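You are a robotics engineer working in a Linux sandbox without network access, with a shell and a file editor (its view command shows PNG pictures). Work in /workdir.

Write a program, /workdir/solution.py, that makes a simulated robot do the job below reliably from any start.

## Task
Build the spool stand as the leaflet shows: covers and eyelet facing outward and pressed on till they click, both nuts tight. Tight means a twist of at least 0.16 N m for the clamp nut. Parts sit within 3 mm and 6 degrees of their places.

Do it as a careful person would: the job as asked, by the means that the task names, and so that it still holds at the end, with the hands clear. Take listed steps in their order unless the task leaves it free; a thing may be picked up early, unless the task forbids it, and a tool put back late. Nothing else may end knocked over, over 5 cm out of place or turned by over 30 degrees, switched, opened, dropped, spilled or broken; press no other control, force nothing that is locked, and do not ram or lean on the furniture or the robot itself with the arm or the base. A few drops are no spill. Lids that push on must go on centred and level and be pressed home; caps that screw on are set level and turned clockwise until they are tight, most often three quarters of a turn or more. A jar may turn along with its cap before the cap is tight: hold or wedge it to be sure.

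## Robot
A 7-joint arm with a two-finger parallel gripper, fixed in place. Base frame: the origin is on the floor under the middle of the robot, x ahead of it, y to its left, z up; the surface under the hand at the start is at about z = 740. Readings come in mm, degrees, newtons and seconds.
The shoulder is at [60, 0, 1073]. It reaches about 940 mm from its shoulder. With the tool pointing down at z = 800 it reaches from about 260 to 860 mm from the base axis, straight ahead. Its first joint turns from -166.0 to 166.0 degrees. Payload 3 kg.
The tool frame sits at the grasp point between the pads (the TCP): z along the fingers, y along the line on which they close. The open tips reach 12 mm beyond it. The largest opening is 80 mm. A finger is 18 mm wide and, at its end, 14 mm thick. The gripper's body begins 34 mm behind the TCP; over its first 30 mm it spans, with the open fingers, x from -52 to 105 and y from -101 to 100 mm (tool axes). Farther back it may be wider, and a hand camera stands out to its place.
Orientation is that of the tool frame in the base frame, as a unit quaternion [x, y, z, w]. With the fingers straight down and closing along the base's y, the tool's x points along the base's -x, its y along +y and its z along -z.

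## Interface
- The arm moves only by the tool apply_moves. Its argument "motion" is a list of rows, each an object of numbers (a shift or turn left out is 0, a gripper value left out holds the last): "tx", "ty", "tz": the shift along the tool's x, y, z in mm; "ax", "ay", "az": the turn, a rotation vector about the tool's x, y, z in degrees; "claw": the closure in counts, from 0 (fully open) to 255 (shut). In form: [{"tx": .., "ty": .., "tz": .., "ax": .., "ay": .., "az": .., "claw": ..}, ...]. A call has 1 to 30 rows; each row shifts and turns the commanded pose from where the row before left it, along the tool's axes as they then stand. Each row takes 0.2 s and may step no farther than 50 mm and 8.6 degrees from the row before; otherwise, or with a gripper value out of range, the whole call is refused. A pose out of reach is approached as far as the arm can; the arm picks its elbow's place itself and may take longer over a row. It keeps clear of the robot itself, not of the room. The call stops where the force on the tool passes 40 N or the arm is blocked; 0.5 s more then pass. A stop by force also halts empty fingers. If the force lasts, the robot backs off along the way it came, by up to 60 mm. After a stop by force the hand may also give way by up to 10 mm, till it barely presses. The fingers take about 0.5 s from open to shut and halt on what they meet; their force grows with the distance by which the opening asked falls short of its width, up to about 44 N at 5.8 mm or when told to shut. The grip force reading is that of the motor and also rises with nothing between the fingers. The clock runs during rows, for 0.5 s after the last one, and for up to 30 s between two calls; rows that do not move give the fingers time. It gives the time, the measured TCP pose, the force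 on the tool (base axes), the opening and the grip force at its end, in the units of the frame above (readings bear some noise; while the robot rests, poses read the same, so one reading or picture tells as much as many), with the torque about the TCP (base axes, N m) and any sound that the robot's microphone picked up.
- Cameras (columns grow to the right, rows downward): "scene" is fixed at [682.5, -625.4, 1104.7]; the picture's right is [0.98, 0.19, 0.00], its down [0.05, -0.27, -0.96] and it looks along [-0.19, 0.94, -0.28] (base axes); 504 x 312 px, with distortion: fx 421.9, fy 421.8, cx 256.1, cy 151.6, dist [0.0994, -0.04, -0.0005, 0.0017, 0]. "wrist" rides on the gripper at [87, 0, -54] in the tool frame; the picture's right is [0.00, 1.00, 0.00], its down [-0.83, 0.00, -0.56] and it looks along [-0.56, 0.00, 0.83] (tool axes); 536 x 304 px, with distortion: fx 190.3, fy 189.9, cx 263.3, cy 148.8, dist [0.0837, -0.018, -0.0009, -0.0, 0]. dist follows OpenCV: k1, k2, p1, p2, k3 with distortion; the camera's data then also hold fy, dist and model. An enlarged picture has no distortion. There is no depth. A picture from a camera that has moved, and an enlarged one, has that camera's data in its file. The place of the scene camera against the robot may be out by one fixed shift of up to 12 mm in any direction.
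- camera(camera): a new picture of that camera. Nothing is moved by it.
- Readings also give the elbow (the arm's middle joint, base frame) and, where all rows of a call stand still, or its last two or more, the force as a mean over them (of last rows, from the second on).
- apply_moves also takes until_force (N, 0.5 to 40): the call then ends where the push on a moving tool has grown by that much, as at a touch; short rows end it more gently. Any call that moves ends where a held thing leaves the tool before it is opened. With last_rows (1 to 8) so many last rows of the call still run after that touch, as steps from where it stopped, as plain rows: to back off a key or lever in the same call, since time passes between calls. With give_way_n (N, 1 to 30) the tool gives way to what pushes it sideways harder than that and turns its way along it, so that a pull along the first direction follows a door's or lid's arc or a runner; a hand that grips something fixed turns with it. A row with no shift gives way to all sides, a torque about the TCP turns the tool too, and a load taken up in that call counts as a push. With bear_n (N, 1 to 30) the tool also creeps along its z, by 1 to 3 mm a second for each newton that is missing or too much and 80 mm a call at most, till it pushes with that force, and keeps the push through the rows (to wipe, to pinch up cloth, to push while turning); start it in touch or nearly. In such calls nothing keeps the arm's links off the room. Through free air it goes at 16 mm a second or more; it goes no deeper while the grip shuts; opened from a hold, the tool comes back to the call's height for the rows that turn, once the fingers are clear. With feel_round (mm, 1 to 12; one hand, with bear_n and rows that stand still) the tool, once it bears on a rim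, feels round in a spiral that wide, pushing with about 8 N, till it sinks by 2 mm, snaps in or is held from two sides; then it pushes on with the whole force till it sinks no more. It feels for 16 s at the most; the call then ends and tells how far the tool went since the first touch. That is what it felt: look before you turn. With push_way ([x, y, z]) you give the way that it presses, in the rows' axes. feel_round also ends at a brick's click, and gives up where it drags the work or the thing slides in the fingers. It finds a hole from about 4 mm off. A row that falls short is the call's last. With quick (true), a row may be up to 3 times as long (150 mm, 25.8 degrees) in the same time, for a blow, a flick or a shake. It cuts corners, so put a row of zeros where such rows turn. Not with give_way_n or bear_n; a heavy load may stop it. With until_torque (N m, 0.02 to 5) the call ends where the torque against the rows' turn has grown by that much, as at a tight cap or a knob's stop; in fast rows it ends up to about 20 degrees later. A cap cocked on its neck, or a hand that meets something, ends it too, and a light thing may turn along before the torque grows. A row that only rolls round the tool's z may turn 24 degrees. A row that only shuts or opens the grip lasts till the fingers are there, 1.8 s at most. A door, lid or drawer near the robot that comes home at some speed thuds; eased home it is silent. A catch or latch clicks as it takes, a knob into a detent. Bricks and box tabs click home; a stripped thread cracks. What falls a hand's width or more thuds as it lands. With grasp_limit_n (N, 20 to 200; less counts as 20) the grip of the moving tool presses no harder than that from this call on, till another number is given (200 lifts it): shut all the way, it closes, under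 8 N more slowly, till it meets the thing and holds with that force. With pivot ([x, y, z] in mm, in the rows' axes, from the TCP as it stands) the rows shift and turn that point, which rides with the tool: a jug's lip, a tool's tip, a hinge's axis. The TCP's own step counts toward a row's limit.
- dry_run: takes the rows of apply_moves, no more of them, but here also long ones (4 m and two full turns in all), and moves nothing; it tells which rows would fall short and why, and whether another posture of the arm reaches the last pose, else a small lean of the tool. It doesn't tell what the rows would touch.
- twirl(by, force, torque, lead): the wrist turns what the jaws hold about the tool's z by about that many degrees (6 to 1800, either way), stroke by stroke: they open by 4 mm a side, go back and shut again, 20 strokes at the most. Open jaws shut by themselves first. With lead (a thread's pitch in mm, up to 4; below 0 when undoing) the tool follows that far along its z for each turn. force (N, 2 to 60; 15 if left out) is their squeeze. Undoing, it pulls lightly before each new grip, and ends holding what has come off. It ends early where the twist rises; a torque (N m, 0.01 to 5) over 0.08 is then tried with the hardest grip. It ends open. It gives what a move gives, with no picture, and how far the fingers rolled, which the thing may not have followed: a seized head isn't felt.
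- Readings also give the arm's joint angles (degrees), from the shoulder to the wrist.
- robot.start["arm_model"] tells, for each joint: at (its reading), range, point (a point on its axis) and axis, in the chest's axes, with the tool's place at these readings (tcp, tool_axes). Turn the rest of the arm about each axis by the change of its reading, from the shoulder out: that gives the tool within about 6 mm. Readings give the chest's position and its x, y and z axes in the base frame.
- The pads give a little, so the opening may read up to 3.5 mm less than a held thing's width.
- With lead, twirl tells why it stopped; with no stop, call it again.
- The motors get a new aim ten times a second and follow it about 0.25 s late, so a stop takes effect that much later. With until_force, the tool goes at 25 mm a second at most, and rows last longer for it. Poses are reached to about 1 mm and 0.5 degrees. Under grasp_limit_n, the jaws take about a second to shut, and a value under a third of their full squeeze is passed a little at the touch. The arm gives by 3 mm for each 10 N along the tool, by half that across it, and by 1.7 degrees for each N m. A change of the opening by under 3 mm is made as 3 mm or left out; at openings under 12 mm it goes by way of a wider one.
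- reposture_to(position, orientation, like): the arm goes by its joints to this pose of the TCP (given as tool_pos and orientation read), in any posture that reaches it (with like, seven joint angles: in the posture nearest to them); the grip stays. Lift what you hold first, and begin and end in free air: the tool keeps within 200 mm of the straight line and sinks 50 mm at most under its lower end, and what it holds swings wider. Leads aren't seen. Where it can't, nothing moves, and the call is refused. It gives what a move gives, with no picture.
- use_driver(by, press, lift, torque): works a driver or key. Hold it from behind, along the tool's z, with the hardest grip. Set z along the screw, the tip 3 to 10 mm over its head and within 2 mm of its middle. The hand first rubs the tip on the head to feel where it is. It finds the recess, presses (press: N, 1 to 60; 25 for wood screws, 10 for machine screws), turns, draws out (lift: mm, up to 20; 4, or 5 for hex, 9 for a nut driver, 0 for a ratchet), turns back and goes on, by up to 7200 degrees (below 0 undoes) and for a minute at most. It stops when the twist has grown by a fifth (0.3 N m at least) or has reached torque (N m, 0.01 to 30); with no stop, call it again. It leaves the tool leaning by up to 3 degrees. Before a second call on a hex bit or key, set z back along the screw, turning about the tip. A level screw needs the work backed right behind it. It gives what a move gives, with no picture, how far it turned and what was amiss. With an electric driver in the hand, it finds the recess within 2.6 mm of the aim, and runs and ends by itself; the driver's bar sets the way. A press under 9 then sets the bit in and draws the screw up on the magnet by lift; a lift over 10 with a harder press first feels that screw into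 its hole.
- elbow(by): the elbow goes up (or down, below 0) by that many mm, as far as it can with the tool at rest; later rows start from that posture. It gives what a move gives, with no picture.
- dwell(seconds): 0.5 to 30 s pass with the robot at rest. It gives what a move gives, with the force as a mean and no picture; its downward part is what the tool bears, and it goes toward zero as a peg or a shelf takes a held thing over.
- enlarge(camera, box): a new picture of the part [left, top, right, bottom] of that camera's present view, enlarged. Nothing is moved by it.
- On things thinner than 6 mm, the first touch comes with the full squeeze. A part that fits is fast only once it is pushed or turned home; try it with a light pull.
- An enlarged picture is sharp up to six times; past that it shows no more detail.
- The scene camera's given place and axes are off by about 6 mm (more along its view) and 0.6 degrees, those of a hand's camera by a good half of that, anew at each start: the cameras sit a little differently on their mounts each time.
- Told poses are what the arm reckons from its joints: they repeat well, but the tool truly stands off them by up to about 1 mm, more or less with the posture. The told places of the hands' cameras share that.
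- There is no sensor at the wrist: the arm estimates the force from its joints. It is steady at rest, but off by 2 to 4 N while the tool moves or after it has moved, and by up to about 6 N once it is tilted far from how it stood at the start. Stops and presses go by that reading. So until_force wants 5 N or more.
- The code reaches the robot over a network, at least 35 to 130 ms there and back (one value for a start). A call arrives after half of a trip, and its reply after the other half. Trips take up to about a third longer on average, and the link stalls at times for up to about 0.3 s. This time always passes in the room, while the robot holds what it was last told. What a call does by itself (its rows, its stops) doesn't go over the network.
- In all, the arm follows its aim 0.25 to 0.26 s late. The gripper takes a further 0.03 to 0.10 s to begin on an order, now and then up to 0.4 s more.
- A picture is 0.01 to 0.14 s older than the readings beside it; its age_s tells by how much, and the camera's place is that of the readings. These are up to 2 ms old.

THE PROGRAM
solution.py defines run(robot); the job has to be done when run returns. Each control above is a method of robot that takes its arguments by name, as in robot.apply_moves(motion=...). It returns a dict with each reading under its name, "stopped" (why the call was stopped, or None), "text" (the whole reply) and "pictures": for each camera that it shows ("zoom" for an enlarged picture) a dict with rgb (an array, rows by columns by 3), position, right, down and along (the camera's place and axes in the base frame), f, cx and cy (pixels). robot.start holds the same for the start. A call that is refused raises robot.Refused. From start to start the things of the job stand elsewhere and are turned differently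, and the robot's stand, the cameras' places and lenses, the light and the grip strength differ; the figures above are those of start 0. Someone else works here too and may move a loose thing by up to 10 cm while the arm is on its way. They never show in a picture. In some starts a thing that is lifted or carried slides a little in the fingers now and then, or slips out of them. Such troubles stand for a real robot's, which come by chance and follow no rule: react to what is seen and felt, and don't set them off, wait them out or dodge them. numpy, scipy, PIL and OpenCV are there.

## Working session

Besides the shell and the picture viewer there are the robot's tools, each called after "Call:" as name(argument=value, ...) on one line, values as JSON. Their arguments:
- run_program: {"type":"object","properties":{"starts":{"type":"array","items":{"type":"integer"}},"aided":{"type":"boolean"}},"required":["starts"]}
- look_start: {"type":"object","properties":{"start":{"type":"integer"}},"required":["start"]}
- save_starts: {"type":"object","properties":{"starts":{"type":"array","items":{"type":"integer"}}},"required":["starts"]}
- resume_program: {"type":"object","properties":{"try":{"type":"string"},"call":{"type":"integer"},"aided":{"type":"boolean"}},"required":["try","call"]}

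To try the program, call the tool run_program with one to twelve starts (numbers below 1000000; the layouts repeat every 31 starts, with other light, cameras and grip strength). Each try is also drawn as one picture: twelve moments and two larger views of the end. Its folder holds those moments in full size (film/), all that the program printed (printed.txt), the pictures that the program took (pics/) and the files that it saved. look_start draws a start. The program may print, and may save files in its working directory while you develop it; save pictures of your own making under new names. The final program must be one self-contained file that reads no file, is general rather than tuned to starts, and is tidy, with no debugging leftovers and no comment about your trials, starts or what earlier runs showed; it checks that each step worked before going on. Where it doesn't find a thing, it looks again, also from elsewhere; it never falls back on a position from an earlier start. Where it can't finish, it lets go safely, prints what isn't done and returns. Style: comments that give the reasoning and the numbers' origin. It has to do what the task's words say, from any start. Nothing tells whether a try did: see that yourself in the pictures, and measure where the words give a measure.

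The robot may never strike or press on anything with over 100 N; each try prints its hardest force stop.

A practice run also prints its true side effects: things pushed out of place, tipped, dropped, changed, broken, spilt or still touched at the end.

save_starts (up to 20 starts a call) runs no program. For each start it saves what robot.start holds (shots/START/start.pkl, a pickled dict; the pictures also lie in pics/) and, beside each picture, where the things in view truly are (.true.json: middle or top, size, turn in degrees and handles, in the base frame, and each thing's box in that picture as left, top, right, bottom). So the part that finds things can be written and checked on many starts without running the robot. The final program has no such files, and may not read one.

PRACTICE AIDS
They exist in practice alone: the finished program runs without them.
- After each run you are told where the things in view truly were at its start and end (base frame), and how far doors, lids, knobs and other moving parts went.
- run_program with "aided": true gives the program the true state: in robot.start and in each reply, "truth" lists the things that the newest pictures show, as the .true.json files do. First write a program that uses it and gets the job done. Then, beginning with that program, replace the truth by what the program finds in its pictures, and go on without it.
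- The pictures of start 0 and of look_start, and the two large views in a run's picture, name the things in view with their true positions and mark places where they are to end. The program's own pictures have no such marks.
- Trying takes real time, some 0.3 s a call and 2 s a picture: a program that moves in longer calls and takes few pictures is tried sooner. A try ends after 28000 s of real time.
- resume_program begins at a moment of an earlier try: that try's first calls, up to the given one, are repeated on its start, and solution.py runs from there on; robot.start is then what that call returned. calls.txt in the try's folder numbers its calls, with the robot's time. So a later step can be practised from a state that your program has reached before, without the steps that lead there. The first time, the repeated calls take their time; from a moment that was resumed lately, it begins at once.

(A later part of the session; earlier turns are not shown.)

View /workdir/pics/a.png

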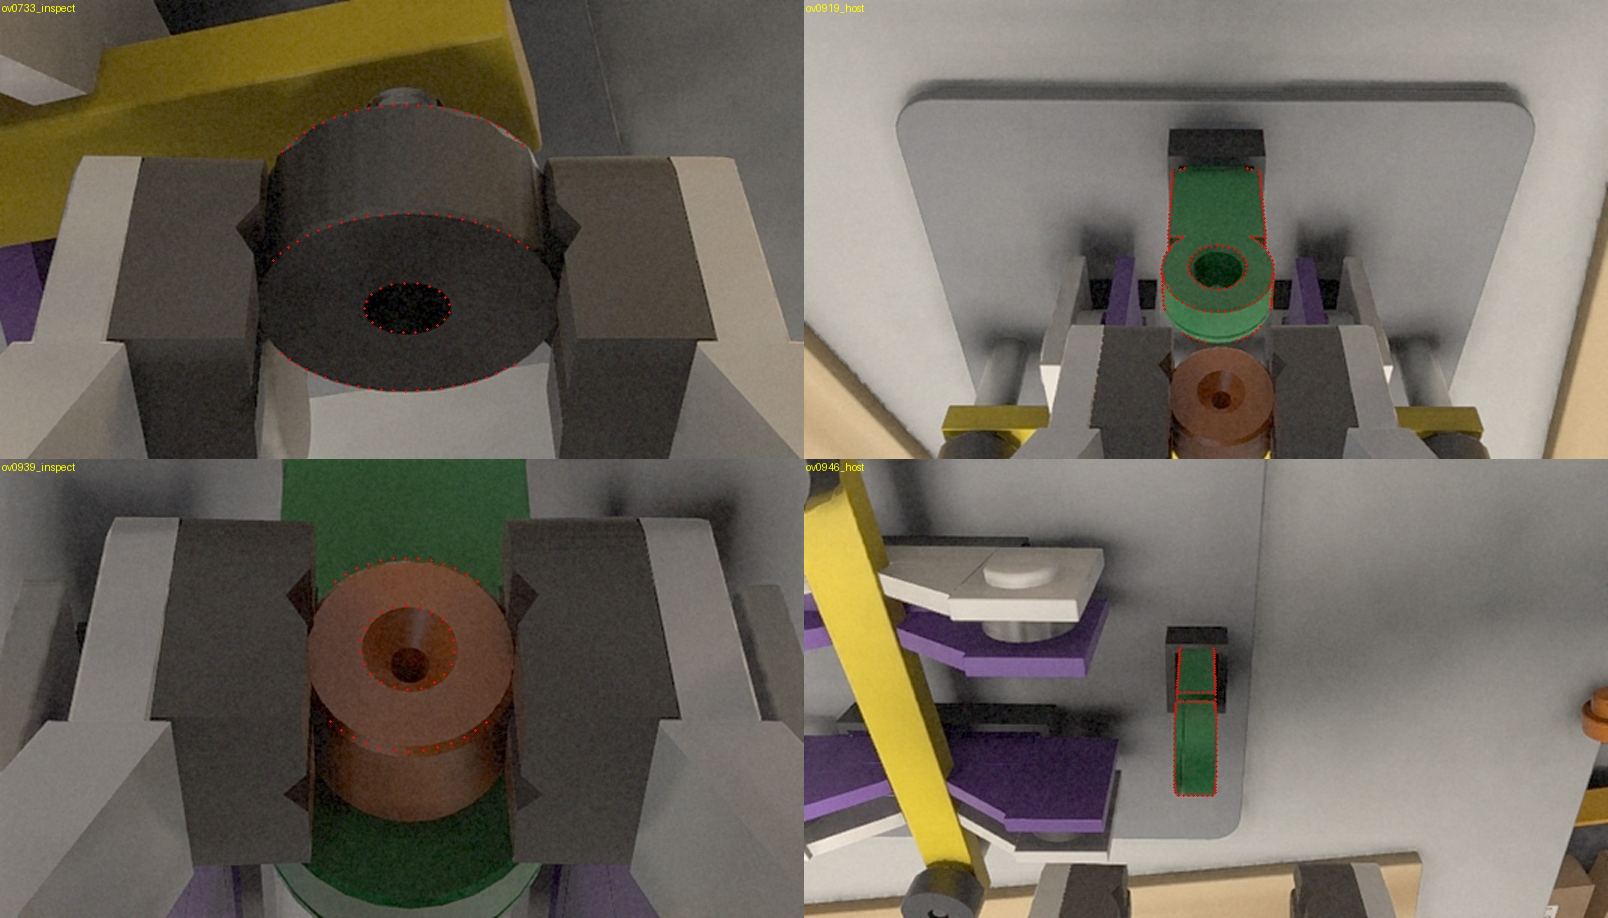

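```bash
cd /workdir/dev; ls -la; wc -l *.py; ls ../runs | tail -30
```

```text
total 256
drwxr-xr-x 2 agent agent  4096 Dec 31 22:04 .
drwxr-xr-x 7 agent agent  4096 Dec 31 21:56 ..
-rw-r--r-- 1 agent agent  6459 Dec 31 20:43 a_geom.py
-rw-r--r-- 1 agent agent  4697 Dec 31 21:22 b_shapes.py
-rw-r--r-- 1 agent agent   584 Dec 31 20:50 build.py
-rw-r--r-- 1 agent agent  9302 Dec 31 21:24 c_view.py
-rw-r--r-- 1 agent agent 23349 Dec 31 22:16 cfg.py
-rw-r--r-- 1 agent agent  7389 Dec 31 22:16 d_arm.py
-rw-r--r-- 1 agent agent  2550 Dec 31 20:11 e1.py
-rw-r--r-- 1 agent agent  1913 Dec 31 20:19 e2.py
-rw-r--r-- 1 agent agent  1152 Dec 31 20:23 e3.py
-rw-r--r-- 1 agent agent   464 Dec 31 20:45 e4.py
-rw-r--r-- 1 agent agent  1707 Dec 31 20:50 e5.py
-rw-r--r-- 1 agent agent 11940 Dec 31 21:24 e_find.py
-rw-r--r-- 1 agent agent  6808 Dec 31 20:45 f_kinds.py
-rw-r--r-- 1 agent agent  1625 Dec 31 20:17 fit0.pkl
-rw-r--r-- 1 agent agent  8202 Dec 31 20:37 fit1.pkl
-rw-r--r-- 1 agent agent  8075 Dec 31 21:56 g_plan.py
-rw-r--r-- 1 agent agent 16740 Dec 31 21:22 h_cell.py
-rw-r--r-- 1 agent agent  7768 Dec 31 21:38 i_hand.py
-rw-r--r-- 1 agent agent  5759 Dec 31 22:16 j_job.py
-rw-r--r-- 1 agent agent   431 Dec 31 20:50 mk.py
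-rw-r--r-- 1 agent agent  6853 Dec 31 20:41 old_arm.py
-rw-r--r-- 1 agent agent  1259 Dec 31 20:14 rect.py
-rw-r--r-- 1 agent agent  1047 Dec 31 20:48 t_bench.py
-rw-r--r-- 1 agent agent  1764 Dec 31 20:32 t_col.py
-rw-r--r-- 1 agent agent  2571 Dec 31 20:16 t_dims.py
-rw-r--r-- 1 agent agent  2023 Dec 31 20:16 t_dims2.py
-rw-r--r-- 1 agent agent  1027 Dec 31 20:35 t_find.py
-rw-r--r-- 1 agent agent  1381 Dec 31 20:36 t_find2.py
-rw-r--r-- 1 agent agent  1937 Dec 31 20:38 t_find3.py
-rw-r--r-- 1 agent agent   366 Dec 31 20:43 t_grasps.py
-rw-r--r-- 1 agent agent   884 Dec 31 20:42 t_ik.py
-rw-r--r-- 1 agent agent  1135 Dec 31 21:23 t_lib.py
-rw-r--r-- 1 agent agent   285 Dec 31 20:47 t_m.py
-rw-r--r-- 1 agent agent  1259 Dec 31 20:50 t_plan.py
-rw-r--r-- 1 agent agent  1437 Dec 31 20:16 t_shapes0.py
-rw-r--r-- 1 agent agent   866 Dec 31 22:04 x0.py
-rw-r--r-- 1 agent agent   985 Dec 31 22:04 x1.py
-rw-r--r-- 1 agent agent  1974 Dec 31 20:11 x_lib.py
-rw-r--r-- 1 agent agent  2310 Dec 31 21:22 z_dev.py
   177 a_geom.py
    94 b_shapes.py
    11 build.py
   179 c_view.py
     2 cfg.py
   160 d_arm.py
    50 e1.py
    38 e2.py
    19 e3.py
     6 e4.py
    28 e5.py
   233 e_find.py
   129 f_kinds.py
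   158 g_plan.py
   317 h_cell.py
   158 i_hand.py
   121 j_job.py
     8 mk.py
   152 old_arm.py
    23 rect.py
    15 t_bench.py
    30 t_col.py
    50 t_dims.py
    31 t_dims2.py
    24 t_find.py
    20 t_find2.py
    23 t_find3.py
     7 t_grasps.py
    13 t_ik.py
    24 t_lib.py
     5 t_m.py
    17 t_plan.py
    19 t_shapes0.py
    14 x0.py
    16 x1.py
    41 x_lib.py
    40 z_dev.py
  2452 total
004_start0
005_start0
006_start10
007_start10
008_start0
009_start0
009_start1
009_start13
009_start16
009_start17
009_start19
009_start2
009_start3
009_start4
009_start5
010_start0
010_start19
011_start0
011_start19
012_start0
013_start0
014_start0
015_start0
016_start0
017_start0
018_start0
019_start0
020_start0
021_start0
022_start0
```

```bash
cd /workdir/dev; cat a_geom.py b_shapes.py c_view.py
```

```text
import functools
import itertools

import cv2
import numpy as np
from scipy import ndimage
from scipy.spatial import ConvexHull
from scipy.spatial.transform import Rotation

X, Y, Z = np.eye(3)


# ---------------------------------------------------------------- geometry
# A pose is a 4 x 4 matrix; lengths are in mm and angles in degrees.

def unit(v):
    v = np.asarray(v, float)
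    return v / np.linalg.norm(v, axis=-1, keepdims=True)


def turn(axis, degrees):
    return Rotation.from_rotvec(np.asarray(axis, float) * degrees, degrees=True).as_matrix()


def pose(R=None, p=(0, 0, 0)):
    T = np.eye(4)
    if R is not None:
        T[:3, :3] = R
    T[:3, 3] = p
    return T


def axes(x=None, y=None, z=None):
    """The rotation that has the two given axes."""
    x = np.cross(y, z) if x is None else x
    y = np.cross(z, x) if y is None else y
    return np.column_stack([unit(x), unit(y), unit(np.cross(x, y))])


def inverse(T):
    return pose(T[:3, :3].T, -T[:3, :3].T @ T[:3, 3])


def apply(T, points):
    return np.asarray(points, float) @ T[:3, :3].T + T[:3, 3]


def shifted(T, by):
    return pose(T[:3, :3], T[:3, 3] + by)


def turned(T, R, about):
    return pose(R @ T[:3, :3], about + R @ (T[:3, 3] - about))


def rotation_vector(R):
    return Rotation.from_matrix(R).as_rotvec(degrees=True)


def angle_between(a, b):
    return np.degrees(np.arccos(np.clip(unit(a) @ unit(b), -1, 1)))


def heading(v):
    return np.degrees(np.arctan2(v[1], v[0]))


def level(v):
    return unit([v[0], v[1], 0])


def wrap(degrees):
    return (degrees + 180) % 360 - 180


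def box(x, y, z):
    return np.array(list(itertools.product(x, y, z)), float)


def prism(outline, z):
    return np.array([(x, y, h) for x, y in outline for h in z], float)


def circle(centre, radius, count):
    a = (np.arange(count) + 0.5) * 2 * np.pi / count
    return np.asarray(centre, float) + radius * np.column_stack([np.cos(a), np.sin(a), 0 * a])


class Shape:
    """A rigid thing made of convex blocks and of rods along its own z.

    blocks: corner lists. rods: (x, y, radius, z0, z1). rings: (x, y, radius, z), further
    circles that show on a face, such as the mouths of holes. The shape knows its true edges
    (for fitting it to pictures) and its solid (for hidden lines and for clearances).
    """

    def __init__(self, blocks=(), rods=(), rings=(), step=2.0, skip=None):
        self.rods = list(rods)
        self.corners = list(blocks) + [
            np.vstack([circle((x, y, z), r, 16) for z in (z0, z1)]) for x, y, r, z0, z1 in rods]
        hulls = [ConvexHull(c) for c in self.corners]
        faces = [np.unique(h.equations.round(6), axis=0) for h in hulls]
        self.planes = np.vstack(faces)
        self.first = np.cumsum([0] + [len(f) for f in faces[:-1]])
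        points, along = [], []
        for hull in hulls[:len(blocks)]:
            for a, b in self._creases(hull):
                n = max(1, round(np.linalg.norm(b - a) / step))
                points += [a + (b - a) * (k + 0.5) / n for k in range(n)]
                along += [unit(b - a)] * n
        rims = [(x, y, r, z) for x, y, r, z0, z1 in rods for z in (z0, z1)]
        points, along = self._with_circles(points, along, rims, step)
        keep = self._on_edge(points, along)
        self.points, self.along = self._with_circles(points[keep], along[keep], rings, step)
        if skip:
            keep = ~skip(self.points)
            self.points, self.along = self.points[keep], self.along[keep]
        self.step = step
        self.hull = np.vstack(self.corners)
        self.middle = (self.hull.min(0) + self.hull.max(0)) / 2
        self.radius = np.linalg.norm(self.hull - self.middle, axis=1).max()

    @staticmethod
    def _creases(hull):
        for i, (tri, others) in enumerate(zip(hull.simplices, hull.neighbors)):
            for k, j in enumerate(others):
                if j > i and hull.equations[i, :3] @ hull.equations[j, :3] < 0.9:
                    yield hull.points[np.delete(tri, k)]

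    @staticmethod
    def _with_circles(points, along, circles, step):
        points, along = list(points), list(along)
        for x, y, r, z in circles:
            ring = circle((0, 0, 0), 1, max(16, round(2 * np.pi * r / step)))
            points += list(ring * r + (x, y, z))
            along += list(np.cross(Z, ring))
        return np.array(points), np.array(along)

    def _on_edge(self, points, along):
        """Drops the seams where two blocks join flush, and edges that are buried."""
        u = unit(np.cross(along, (0.31, 0.57, 0.76)))
        v = np.cross(along, u)
        ring = circle((0, 0, 0), 0.45, 24)
        inside = sum((self.distance(points + a * u + b * v) < 0).astype(int) for a, b, _ in ring)
        return (abs(inside - 12) > 1) & (inside < 21)

    def distance(self, points):
        """Distance to the solid (a little short off corners); below 0 inside it."""
        d = points @ self.planes[:, :3].T + self.planes[:, 3]
        return np.maximum.reduceat(d, self.first, axis=1).min(1)

    def hides(self, eye, points, grow=-0.12):
        """Which of the points the solid hides from the eye (all in the shape's own frame)."""
        start = points @ self.planes[:, :3].T + self.planes[:, 3] - grow
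        rate = (eye - points) @ self.planes[:, :3].T
        rate[abs(rate) < 1e-9] = 1e-9
        t = -start / rate
        enter = np.maximum.reduceat(np.where(rate < 0, t, 0), self.first, axis=1)
        leave = np.minimum.reduceat(np.where(rate > 0, t, 1), self.first, axis=1)
        return (np.maximum(enter, 0) < np.minimum(leave, 1)).any(1)

    def edges(self, eye):
        """Points on the edges and outlines that the eye sees, with their directions."""
        points, along = [self.points], [self.along]
        for x, y, r, z0, z1 in self.rods:
            to_eye = eye[:2] - (x, y)
            far = np.linalg.norm(to_eye)
            n = round((z1 - z0) / self.step)
            if far > 2 * r and n > 1:
                z = z0 + (z1 - z0) * (np.arange(n) + 0.5) / n
                for side in (-1, 1):
                    a = np.arctan2(to_eye[1], to_eye[0]) + side * np.arccos(r / far)
                    points.append(np.outer(z, Z) + (x + r * np.cos(a), y + r * np.sin(a), 0))
                    along.append(np.tile(Z, (n, 1)))
        points, along = np.vstack(points), np.vstack(along)
        seen = ~self.hides(eye, points)
        return points[seen], along[seen]
from a_geom import *  # build:drop


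# ---------------------------------------------------------------- the things
# All sizes were measured by fitting these models to enlarged pictures (to about 0.2 mm).
# A part's own frame is that of the part lying face up: x along it, z out of its face, and y
# the way that points up once it is built in.

def mirrored(blocks):
    return list(blocks) + [b * (-1, 1, 1) for b in blocks]


def side_plate(y, thick):
    """The outline that rails and covers share: two lobes, and a notch for the bar between."""
    z = (0, thick)
    slope = [(8.6, y + 13.2), (30.2, y + 13.2), (30.2, y + 33.4), (8.6, y + 20.4)]
    return mirrored([box((30.2, 57), (y, y + 35.3), z), prism(slope, z)]) + [
        box((-30.2, 30.2), (y, y + 13.2), z)]


def socket(x, y, a, b):
    """A pocket of 2a by 2b on the base: walls of 4 mm, with a 1.2 mm chamfer at the mouth."""
    wall = [(0, 8), (4, 8), (4, 20), (1.2, 20), (0, 18.8)]
    return [np.array([(x + (i * (a + d)), y + j * (b + d), z) for d, z in wall for i, j in side])
            for side in (((1, 1), (1, -1)), ((-1, 1), (-1, -1)),
                         ((1, 1), (-1, 1)), ((1, -1), (-1, -1)))]


def rounded(a, b, r):
    return [(i * (a - r + r * np.cos(t)), j * (b - r + r * np.sin(t)))
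            for i in (-1, 1) for j in (-1, 1) for t in np.linspace(0, np.pi / 2, 6)]


TABLE = 740    # the task's figure
PIN_X, PIN_Y, PIN_TIP = 42, 33.9, 18    # the rail's pins
SLOT_X, POST_X, SOCKET_Y = 28.35, 68, -82.1
PLATE, SHOULDER, STUD_TOP = 8, 34.5, 54.4    # heights on the base
BOARD_THICK, FIXTURE = 8, 9    # a board, and the tallest rest on it

BASE = Shape(
    [prism(rounded(85, 100, 12), (0, PLATE))] + socket(SLOT_X, 0, 7.3, 30.4)
    + socket(-SLOT_X, 0, 7.3, 30.4) + socket(0, SOCKET_Y, 8.4, 5.4),
    [(s * POST_X, 0, *rod) for s in (-1, 1)
     for rod in ((6.05, PLATE, SHOULDER), (2.9, SHOULDER, STUD_TOP - 0.4))], step=3)
SOCKET = Shape(socket(0, SOCKET_Y, 8.4, 5.4))
RAIL = Shape(
    side_plate(12.4, 4.8) + [box((-30, 30), (0.2, 12.1), (0, 13.9)),
                             box((-28, 28), (12.1, 23.9), (0, 13.3))],
    [(s * PIN_X, PIN_Y, 3.85, 4.8, PIN_TIP - 1) for s in (-1, 1)],
    [(s * PIN_X, PIN_Y, 2.9, PIN_TIP) for s in (-1, 1)])
COVER = Shape(side_plate(0, 5), [(s * PIN_X, 21.5, 7.95, 5, 7.5) for s in (-1, 1)],
              [(s * PIN_X, 21.5, 4.6, 0) for s in (-1, 1)])
BAR = Shape([box((-79, 79), (-7.9, 7.9), (0, 8))],
            rings=[(s * POST_X, 0, 3.6, z) for s in (-1, 1) for z in (0, 8)])
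GUIDE = Shape([box((-8, 8), (0.3, 12), (0.1, 10)), box((-10.9, 10.9), (12, 36), (0.1, 10))],
              [(0, 45, 11.9, 0.1, 9.85)], [(0, 45, 6.2, 10), (0, 45, 2, 0)], step=1.3)
EYELET = Shape(rods=[(0, 0, 4.9, 0.3, 7.1), (0, 0, 7.93, 7.1, 15.8)],
               rings=[(0, 0, 3.46, 16)], step=1)
NUT = Shape(rods=[(0, 0, 7, 0, 3), (0, 0, 11.75, 3, 13)],
            rings=[(0, 0, 3.3, z) for z in (0, 13)], step=1)
BEARING = Shape(rods=[(0, 0, 11, 0.25, 6.75)],
                rings=[(0, 0, r, z) for r in (9.26, 5.72) for z in (0, 7)], step=1)
BOARD = Shape([box((-130, 130), (-150, 150), (0, BOARD_THICK))], step=8)
LEAFLET = Shape([np.array([(x, y + d, z) for x in (-210, 210) for y, z in ((0, 0), (135, 265))
                           for d in (0, 2)])], step=8)

# The hand in the tool frame: the figures of the data sheet, filled in from pictures of it.
TIP, PAD, FINGER = 12.4, 8.75, 14.7    # beyond the TCP; half the pad's width; the tip's thickness
PAD_OUTLINE = (PAD - 2.5, TIP), (PAD, TIP - 2.5), (PAD, -5.5)


def finger_blocks(opening):
    w = opening / 2
    tip = [(s * x, w + y, z) for x, z in PAD_OUTLINE for s in (-1, 1) for y in (0, FINGER)]
    shank = [(s * x, w + y, z) for s in (-1, 1) for x, y, z in (
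        (PAD, 8, -5.5), (PAD, FINGER, -5.5), (10, 26, -22.5), (10.5, 26, -34), (10.5, 11, -34))]
    return [np.array(b) * (1, s, 1) for b in (tip, shank) for s in (-1, 1)]


@functools.lru_cache(None)
def fingers(opening):
    return Shape(finger_blocks(opening), step=4)


# Body, the box at its back, the camera, and the flange and wrist above them.
HAND = Shape([
    np.vstack([box((-x, x), (-y, y), (z,)) for x, y, z in (
        (18, 96, -34), (22, 102, -42), (31, 102, -110))]),
    box((-52, -28), (-16, 16), (-82, -44.5)),
    np.array([(x, y, z) for y in (-15, 15)
              for x, z in ((76, -63), (96, -50), (110, -71), (91, -84), (28, -95))]),
    box((-55, 55), (-100, 100), (-170, -110)), box((-55, 55), (-55, 55), (-280, -170))], step=11)
HAND_POINTS = box(range(-32, 97, 16), range(-96, 97, 16), range(-99, -34, 16))
HAND_POINTS = np.vstack([HAND.points, *HAND.corners, HAND_POINTS[HAND.distance(HAND_POINTS) < 0]])
from a_geom import *  # build:drop


# ---------------------------------------------------------------- pictures

class View:
    """A picture without distortion. mount: the camera's true pose in its told frame."""

    def __init__(self, picture, mount=np.eye(4)):
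        self.rgb = picture["rgb"]
        self.f = picture["f"]
        self.centre = np.array([picture["cx"], picture["cy"]])
        R = np.column_stack([picture["right"], picture["down"], picture["along"]])
        self.told = pose(Rotation.from_matrix(R).as_matrix(), picture["position"])
        self.pose = self.told @ mount
        self.size = np.array(self.rgb.shape[1::-1])
        # The logarithm lifts the edges of black parts to the level of those of bright ones.
        # A shadow then changes all colours alike, so changes of tint are made to count more.
        tone = cv2.GaussianBlur(np.log(self.rgb.astype(np.float32) + 25) * 90, (0, 0), 0.8)
        grey = tone.mean(2, keepdims=True)
        self.tone = grey + 2.5 * (tone - grey)
        self.screens = []
        self.open = np.ones(self.rgb.shape[:2], np.uint8)

    def add_screen(self, shape, T, grow):
        """Notes a thing that stands in front of whatever is looked for."""
        self.screens.append((shape, T, grow))
        for corners in shape.corners:
            outline = cv2.convexHull(self.project(apply(T, corners)).round().astype(np.int32))
            cv2.fillConvexPoly(self.open, outline, 0)
            width = 2 * grow * self.scale(apply(T, corners).mean(0))
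            cv2.polylines(self.open, [outline], True, 0, int(np.clip(width, 1, 60)))

    def scale(self, point):
        return self.f / max(apply(inverse(self.pose), point)[2], 1)

    @property
    def eye(self):
        return self.pose[:3, 3]

    def project(self, points):
        local = apply(inverse(self.pose), points)
        return self.centre + self.f * local[..., :2] / np.maximum(local[..., 2:], 1)

    def inside(self, pixels, border=0):
        return ((pixels >= border) & (pixels <= self.size - 1 - border)).all(-1)

    def on_plane(self, pixels, z):
        rays = np.insert((np.asarray(pixels, float) - self.centre) / self.f, 2, 1, axis=-1)
        rays = rays @ self.pose[:3, :3].T
        return self.eye + rays * (z - self.eye[2]) / rays[..., 2:]

    def sample(self, image, pixels):
        pixels = pixels.astype(np.float32)
        return cv2.remap(image, pixels[..., 0], pixels[..., 1], cv2.INTER_LINEAR,
                         borderMode=cv2.BORDER_REPLICATE)

    def visible_edges(self, shape, T, screens=()):
        """The shape's edge points that should show, and the edges' normals in the picture."""
        local, along = shape.edges(apply(inverse(T), self.eye))
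        points = apply(T, local)
        pixels = self.project(points)
        run = self.project(apply(T, local + 0.1 * along)) - pixels
        scale = self.f / np.linalg.norm(points - self.eye, axis=1)
        keep = self.inside(pixels, 3) & (np.linalg.norm(run, axis=1) > 0.03 * scale)
        for other, place, grow in list(screens) + self.screens:
            if keep.any():
                back = inverse(place)
                keep[keep] = ~other.hides(apply(back, self.eye), apply(back, points[keep]), grow)
        return local[keep], pixels[keep], unit(run[keep]) @ np.array([[0, 1], [-1, 0]])

    def find_edges(self, pixels, normals, reach):
        """For each point, the offset along its normal to the likeliest edge, and its contrast."""
        n = int(np.ceil(reach)) + 2
        steps = np.arange(-n, n + 1)
        line = pixels[:, None] + steps[:, None] * normals[:, None]
        aside = 1.5 * normals[:, None, ::-1] * (1, -1)
        profile = sum(self.sample(self.tone, line + k * aside) for k in (-1, 0, 1)) / 3
        slope = np.linalg.norm(profile[:, 2:] - profile[:, :-2], axis=2) / 2
        before, here, after = slope[:, :-2], slope[:, 1:-1], slope[:, 2:]
        peak = (here >= before) & (here > after)
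        offset = steps[2:-2] + 0.5 * (before - after) / np.minimum(before - 2 * here + after, -1e-6)
        merit = peak * here / (here + 12) * np.exp(-(np.where(peak, offset, 0) / reach) ** 2)
        best = np.arange(len(pixels)), merit.argmax(1)
        return np.where(peak, offset, 0)[best], (here * peak)[best]

    def edge_field(self, blur):
        """Per pixel: twice the edges' direction as a vector of up to 1, and 1 where it is seen."""
        gx, gy = (cv2.Sobel(self.tone, cv2.CV_32F, k, 1 - k) / 8 for k in (1, 0))
        xx, yy, xy = (gx * gx).sum(2), (gy * gy).sum(2), (gx * gy).sum(2)
        field = np.dstack([yy - xx, -2 * xy]) / (xx + yy + 40)[..., None] * self.open[..., None]
        return np.dstack([cv2.GaussianBlur(field, (0, 0), blur), self.open]).astype(np.float32)

    def gradient(self, points, normals):
        """How far each point's image moves along its normal as the point moves (px per mm)."""
        local = apply(inverse(self.pose), points)
        depth = local[:, 2:]
        back = -(normals * local[:, :2]).sum(1, keepdims=True) / depth
        return (self.f / depth * np.hstack([normals, back])) @ self.pose[:3, :3].T


def scan(shape, rests, shifts, views, step, toll=0):
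    """Tries each of the poses rests at each of the shifts, which lie step apart and cost toll.

    Returns the best place for each pose, those first whose edges the views bear out best.
    """
    fields = [v.edge_field(max(1, 0.5 * step * v.scale(rests[0][:3, 3]))) for v in views]
    found = []
    for T in rests:
        total, seen, count = np.zeros(len(shifts)), np.zeros(len(shifts)), 0
        for view, field in zip(views, fields):
            local, along = shape.edges(apply(inverse(T), view.eye - shifts.mean(0)))
            some = np.linspace(0, len(local) - 1, min(len(local), 90)).astype(int)
            points = apply(T, local[some]) + shifts[:, None]
            pixels = view.project(points)
            run = unit(view.project(points + along[some] @ T[:3, :3].T) - pixels + 1e-9)
            twice = np.dstack([run[..., 0] ** 2 - run[..., 1] ** 2, 2 * run[..., 0] * run[..., 1]])
            here = view.sample(field, pixels) * view.inside(pixels)[..., None]
            total += (here[..., :2] * twice).sum((1, 2))
            seen += here[..., 2].sum(1)
            count += len(some)
        score = total / (seen + 0.2 * count) - toll
        found.append((score.max(), shifted(T, shifts[score.argmax()])))
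    return [T for _, T in sorted(found, key=lambda f: -f[0])]


def grid(reach, step, R=np.eye(3)):
    """Level shifts, out to reach along the x and y of R."""
    x, y = (np.arange(-(r // step), r // step + 1) * step for r in np.broadcast_to(reach, 2))
    return box(x, y, (0,)) @ R.T


def fit(shape, start, views, sigma, reaches=(3, 2, 1.2, 0.7, 0.5), screens=(), frame=np.eye(3)):
    """Moves the shape from start until its edges lie on those in the views.

    sigma: how far start may be off (mm along, then degrees about, the axes of frame).
    reaches: how far edges are sought in each round (mm).
    Returns the pose and the share of the edges that were found where the pose puts them.
    """
    both = np.kron(np.eye(2), frame)
    prior = both @ np.diag((np.asarray(sigma, float) * np.repeat([1, np.pi / 180], 3)) ** -2) @ both.T
    T, moved = start, np.zeros(6)
    for reach in reaches:
        centre = apply(T, shape.middle)
        normal, pull = prior.copy(), -prior @ moved
        for view in views:
            points, slope, miss, weight, _ = measure(view, shape, T, reach, screens)
            # In any picture all edges may seem 0.12 mm too far out or in, which isn't depth.
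            swell = (slope * (points - centre)).sum(1, keepdims=True) / shape.radius
            rows = np.hstack([slope, np.cross(points - centre, slope), miss[:, None], swell])
            sums = rows.T @ (rows * weight[:, None])
            sums -= np.outer(sums[7], sums[7]) / (sums[7, 7] + 0.12 ** -2)
            normal += sums[:6, :6]
            pull += sums[:6, 6]
        step = np.linalg.solve(normal, pull)
        moved += step
        T = shifted(turned(T, Rotation.from_rotvec(step[3:]).as_matrix(), centre), step[:3])
    return T, match(shape, T, views, screens)


def measure(view, shape, T, reach, screens=()):
    """Edge points, how their misses change with position, the misses (mm), weights and hits."""
    local, pixels, normals = view.visible_edges(shape, T, screens)
    points = apply(T, local)
    if len(points) < 6:
        return points[:0], points[:0], np.zeros(0), np.zeros(0), np.zeros(0, bool)
    scale = view.f / np.median(apply(inverse(view.pose), points)[:, 2])
    width = max(2.0, reach * scale)
    offset, contrast = view.find_edges(pixels, normals, width)
    # Neighbouring points share the model's errors, so each counts as good to 0.4 mm only.
    error = max(0.4, 0.7 / scale)
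    weight = (contrast > 2.5) * contrast / (contrast + 8) / (1 + (offset / (0.35 * width)) ** 2)
    hits = (contrast > 2.5) & (abs(offset) < max(0.9, 0.3 * scale))
    return points, view.gradient(points, normals) / scale, offset / scale, weight / error ** 2, hits


def match(shape, T, views, screens=()):
    hits = np.concatenate([measure(v, shape, T, 0.5, screens)[4] for v in views])
    return hits.mean() if len(hits) >= 20 else 0.0
```

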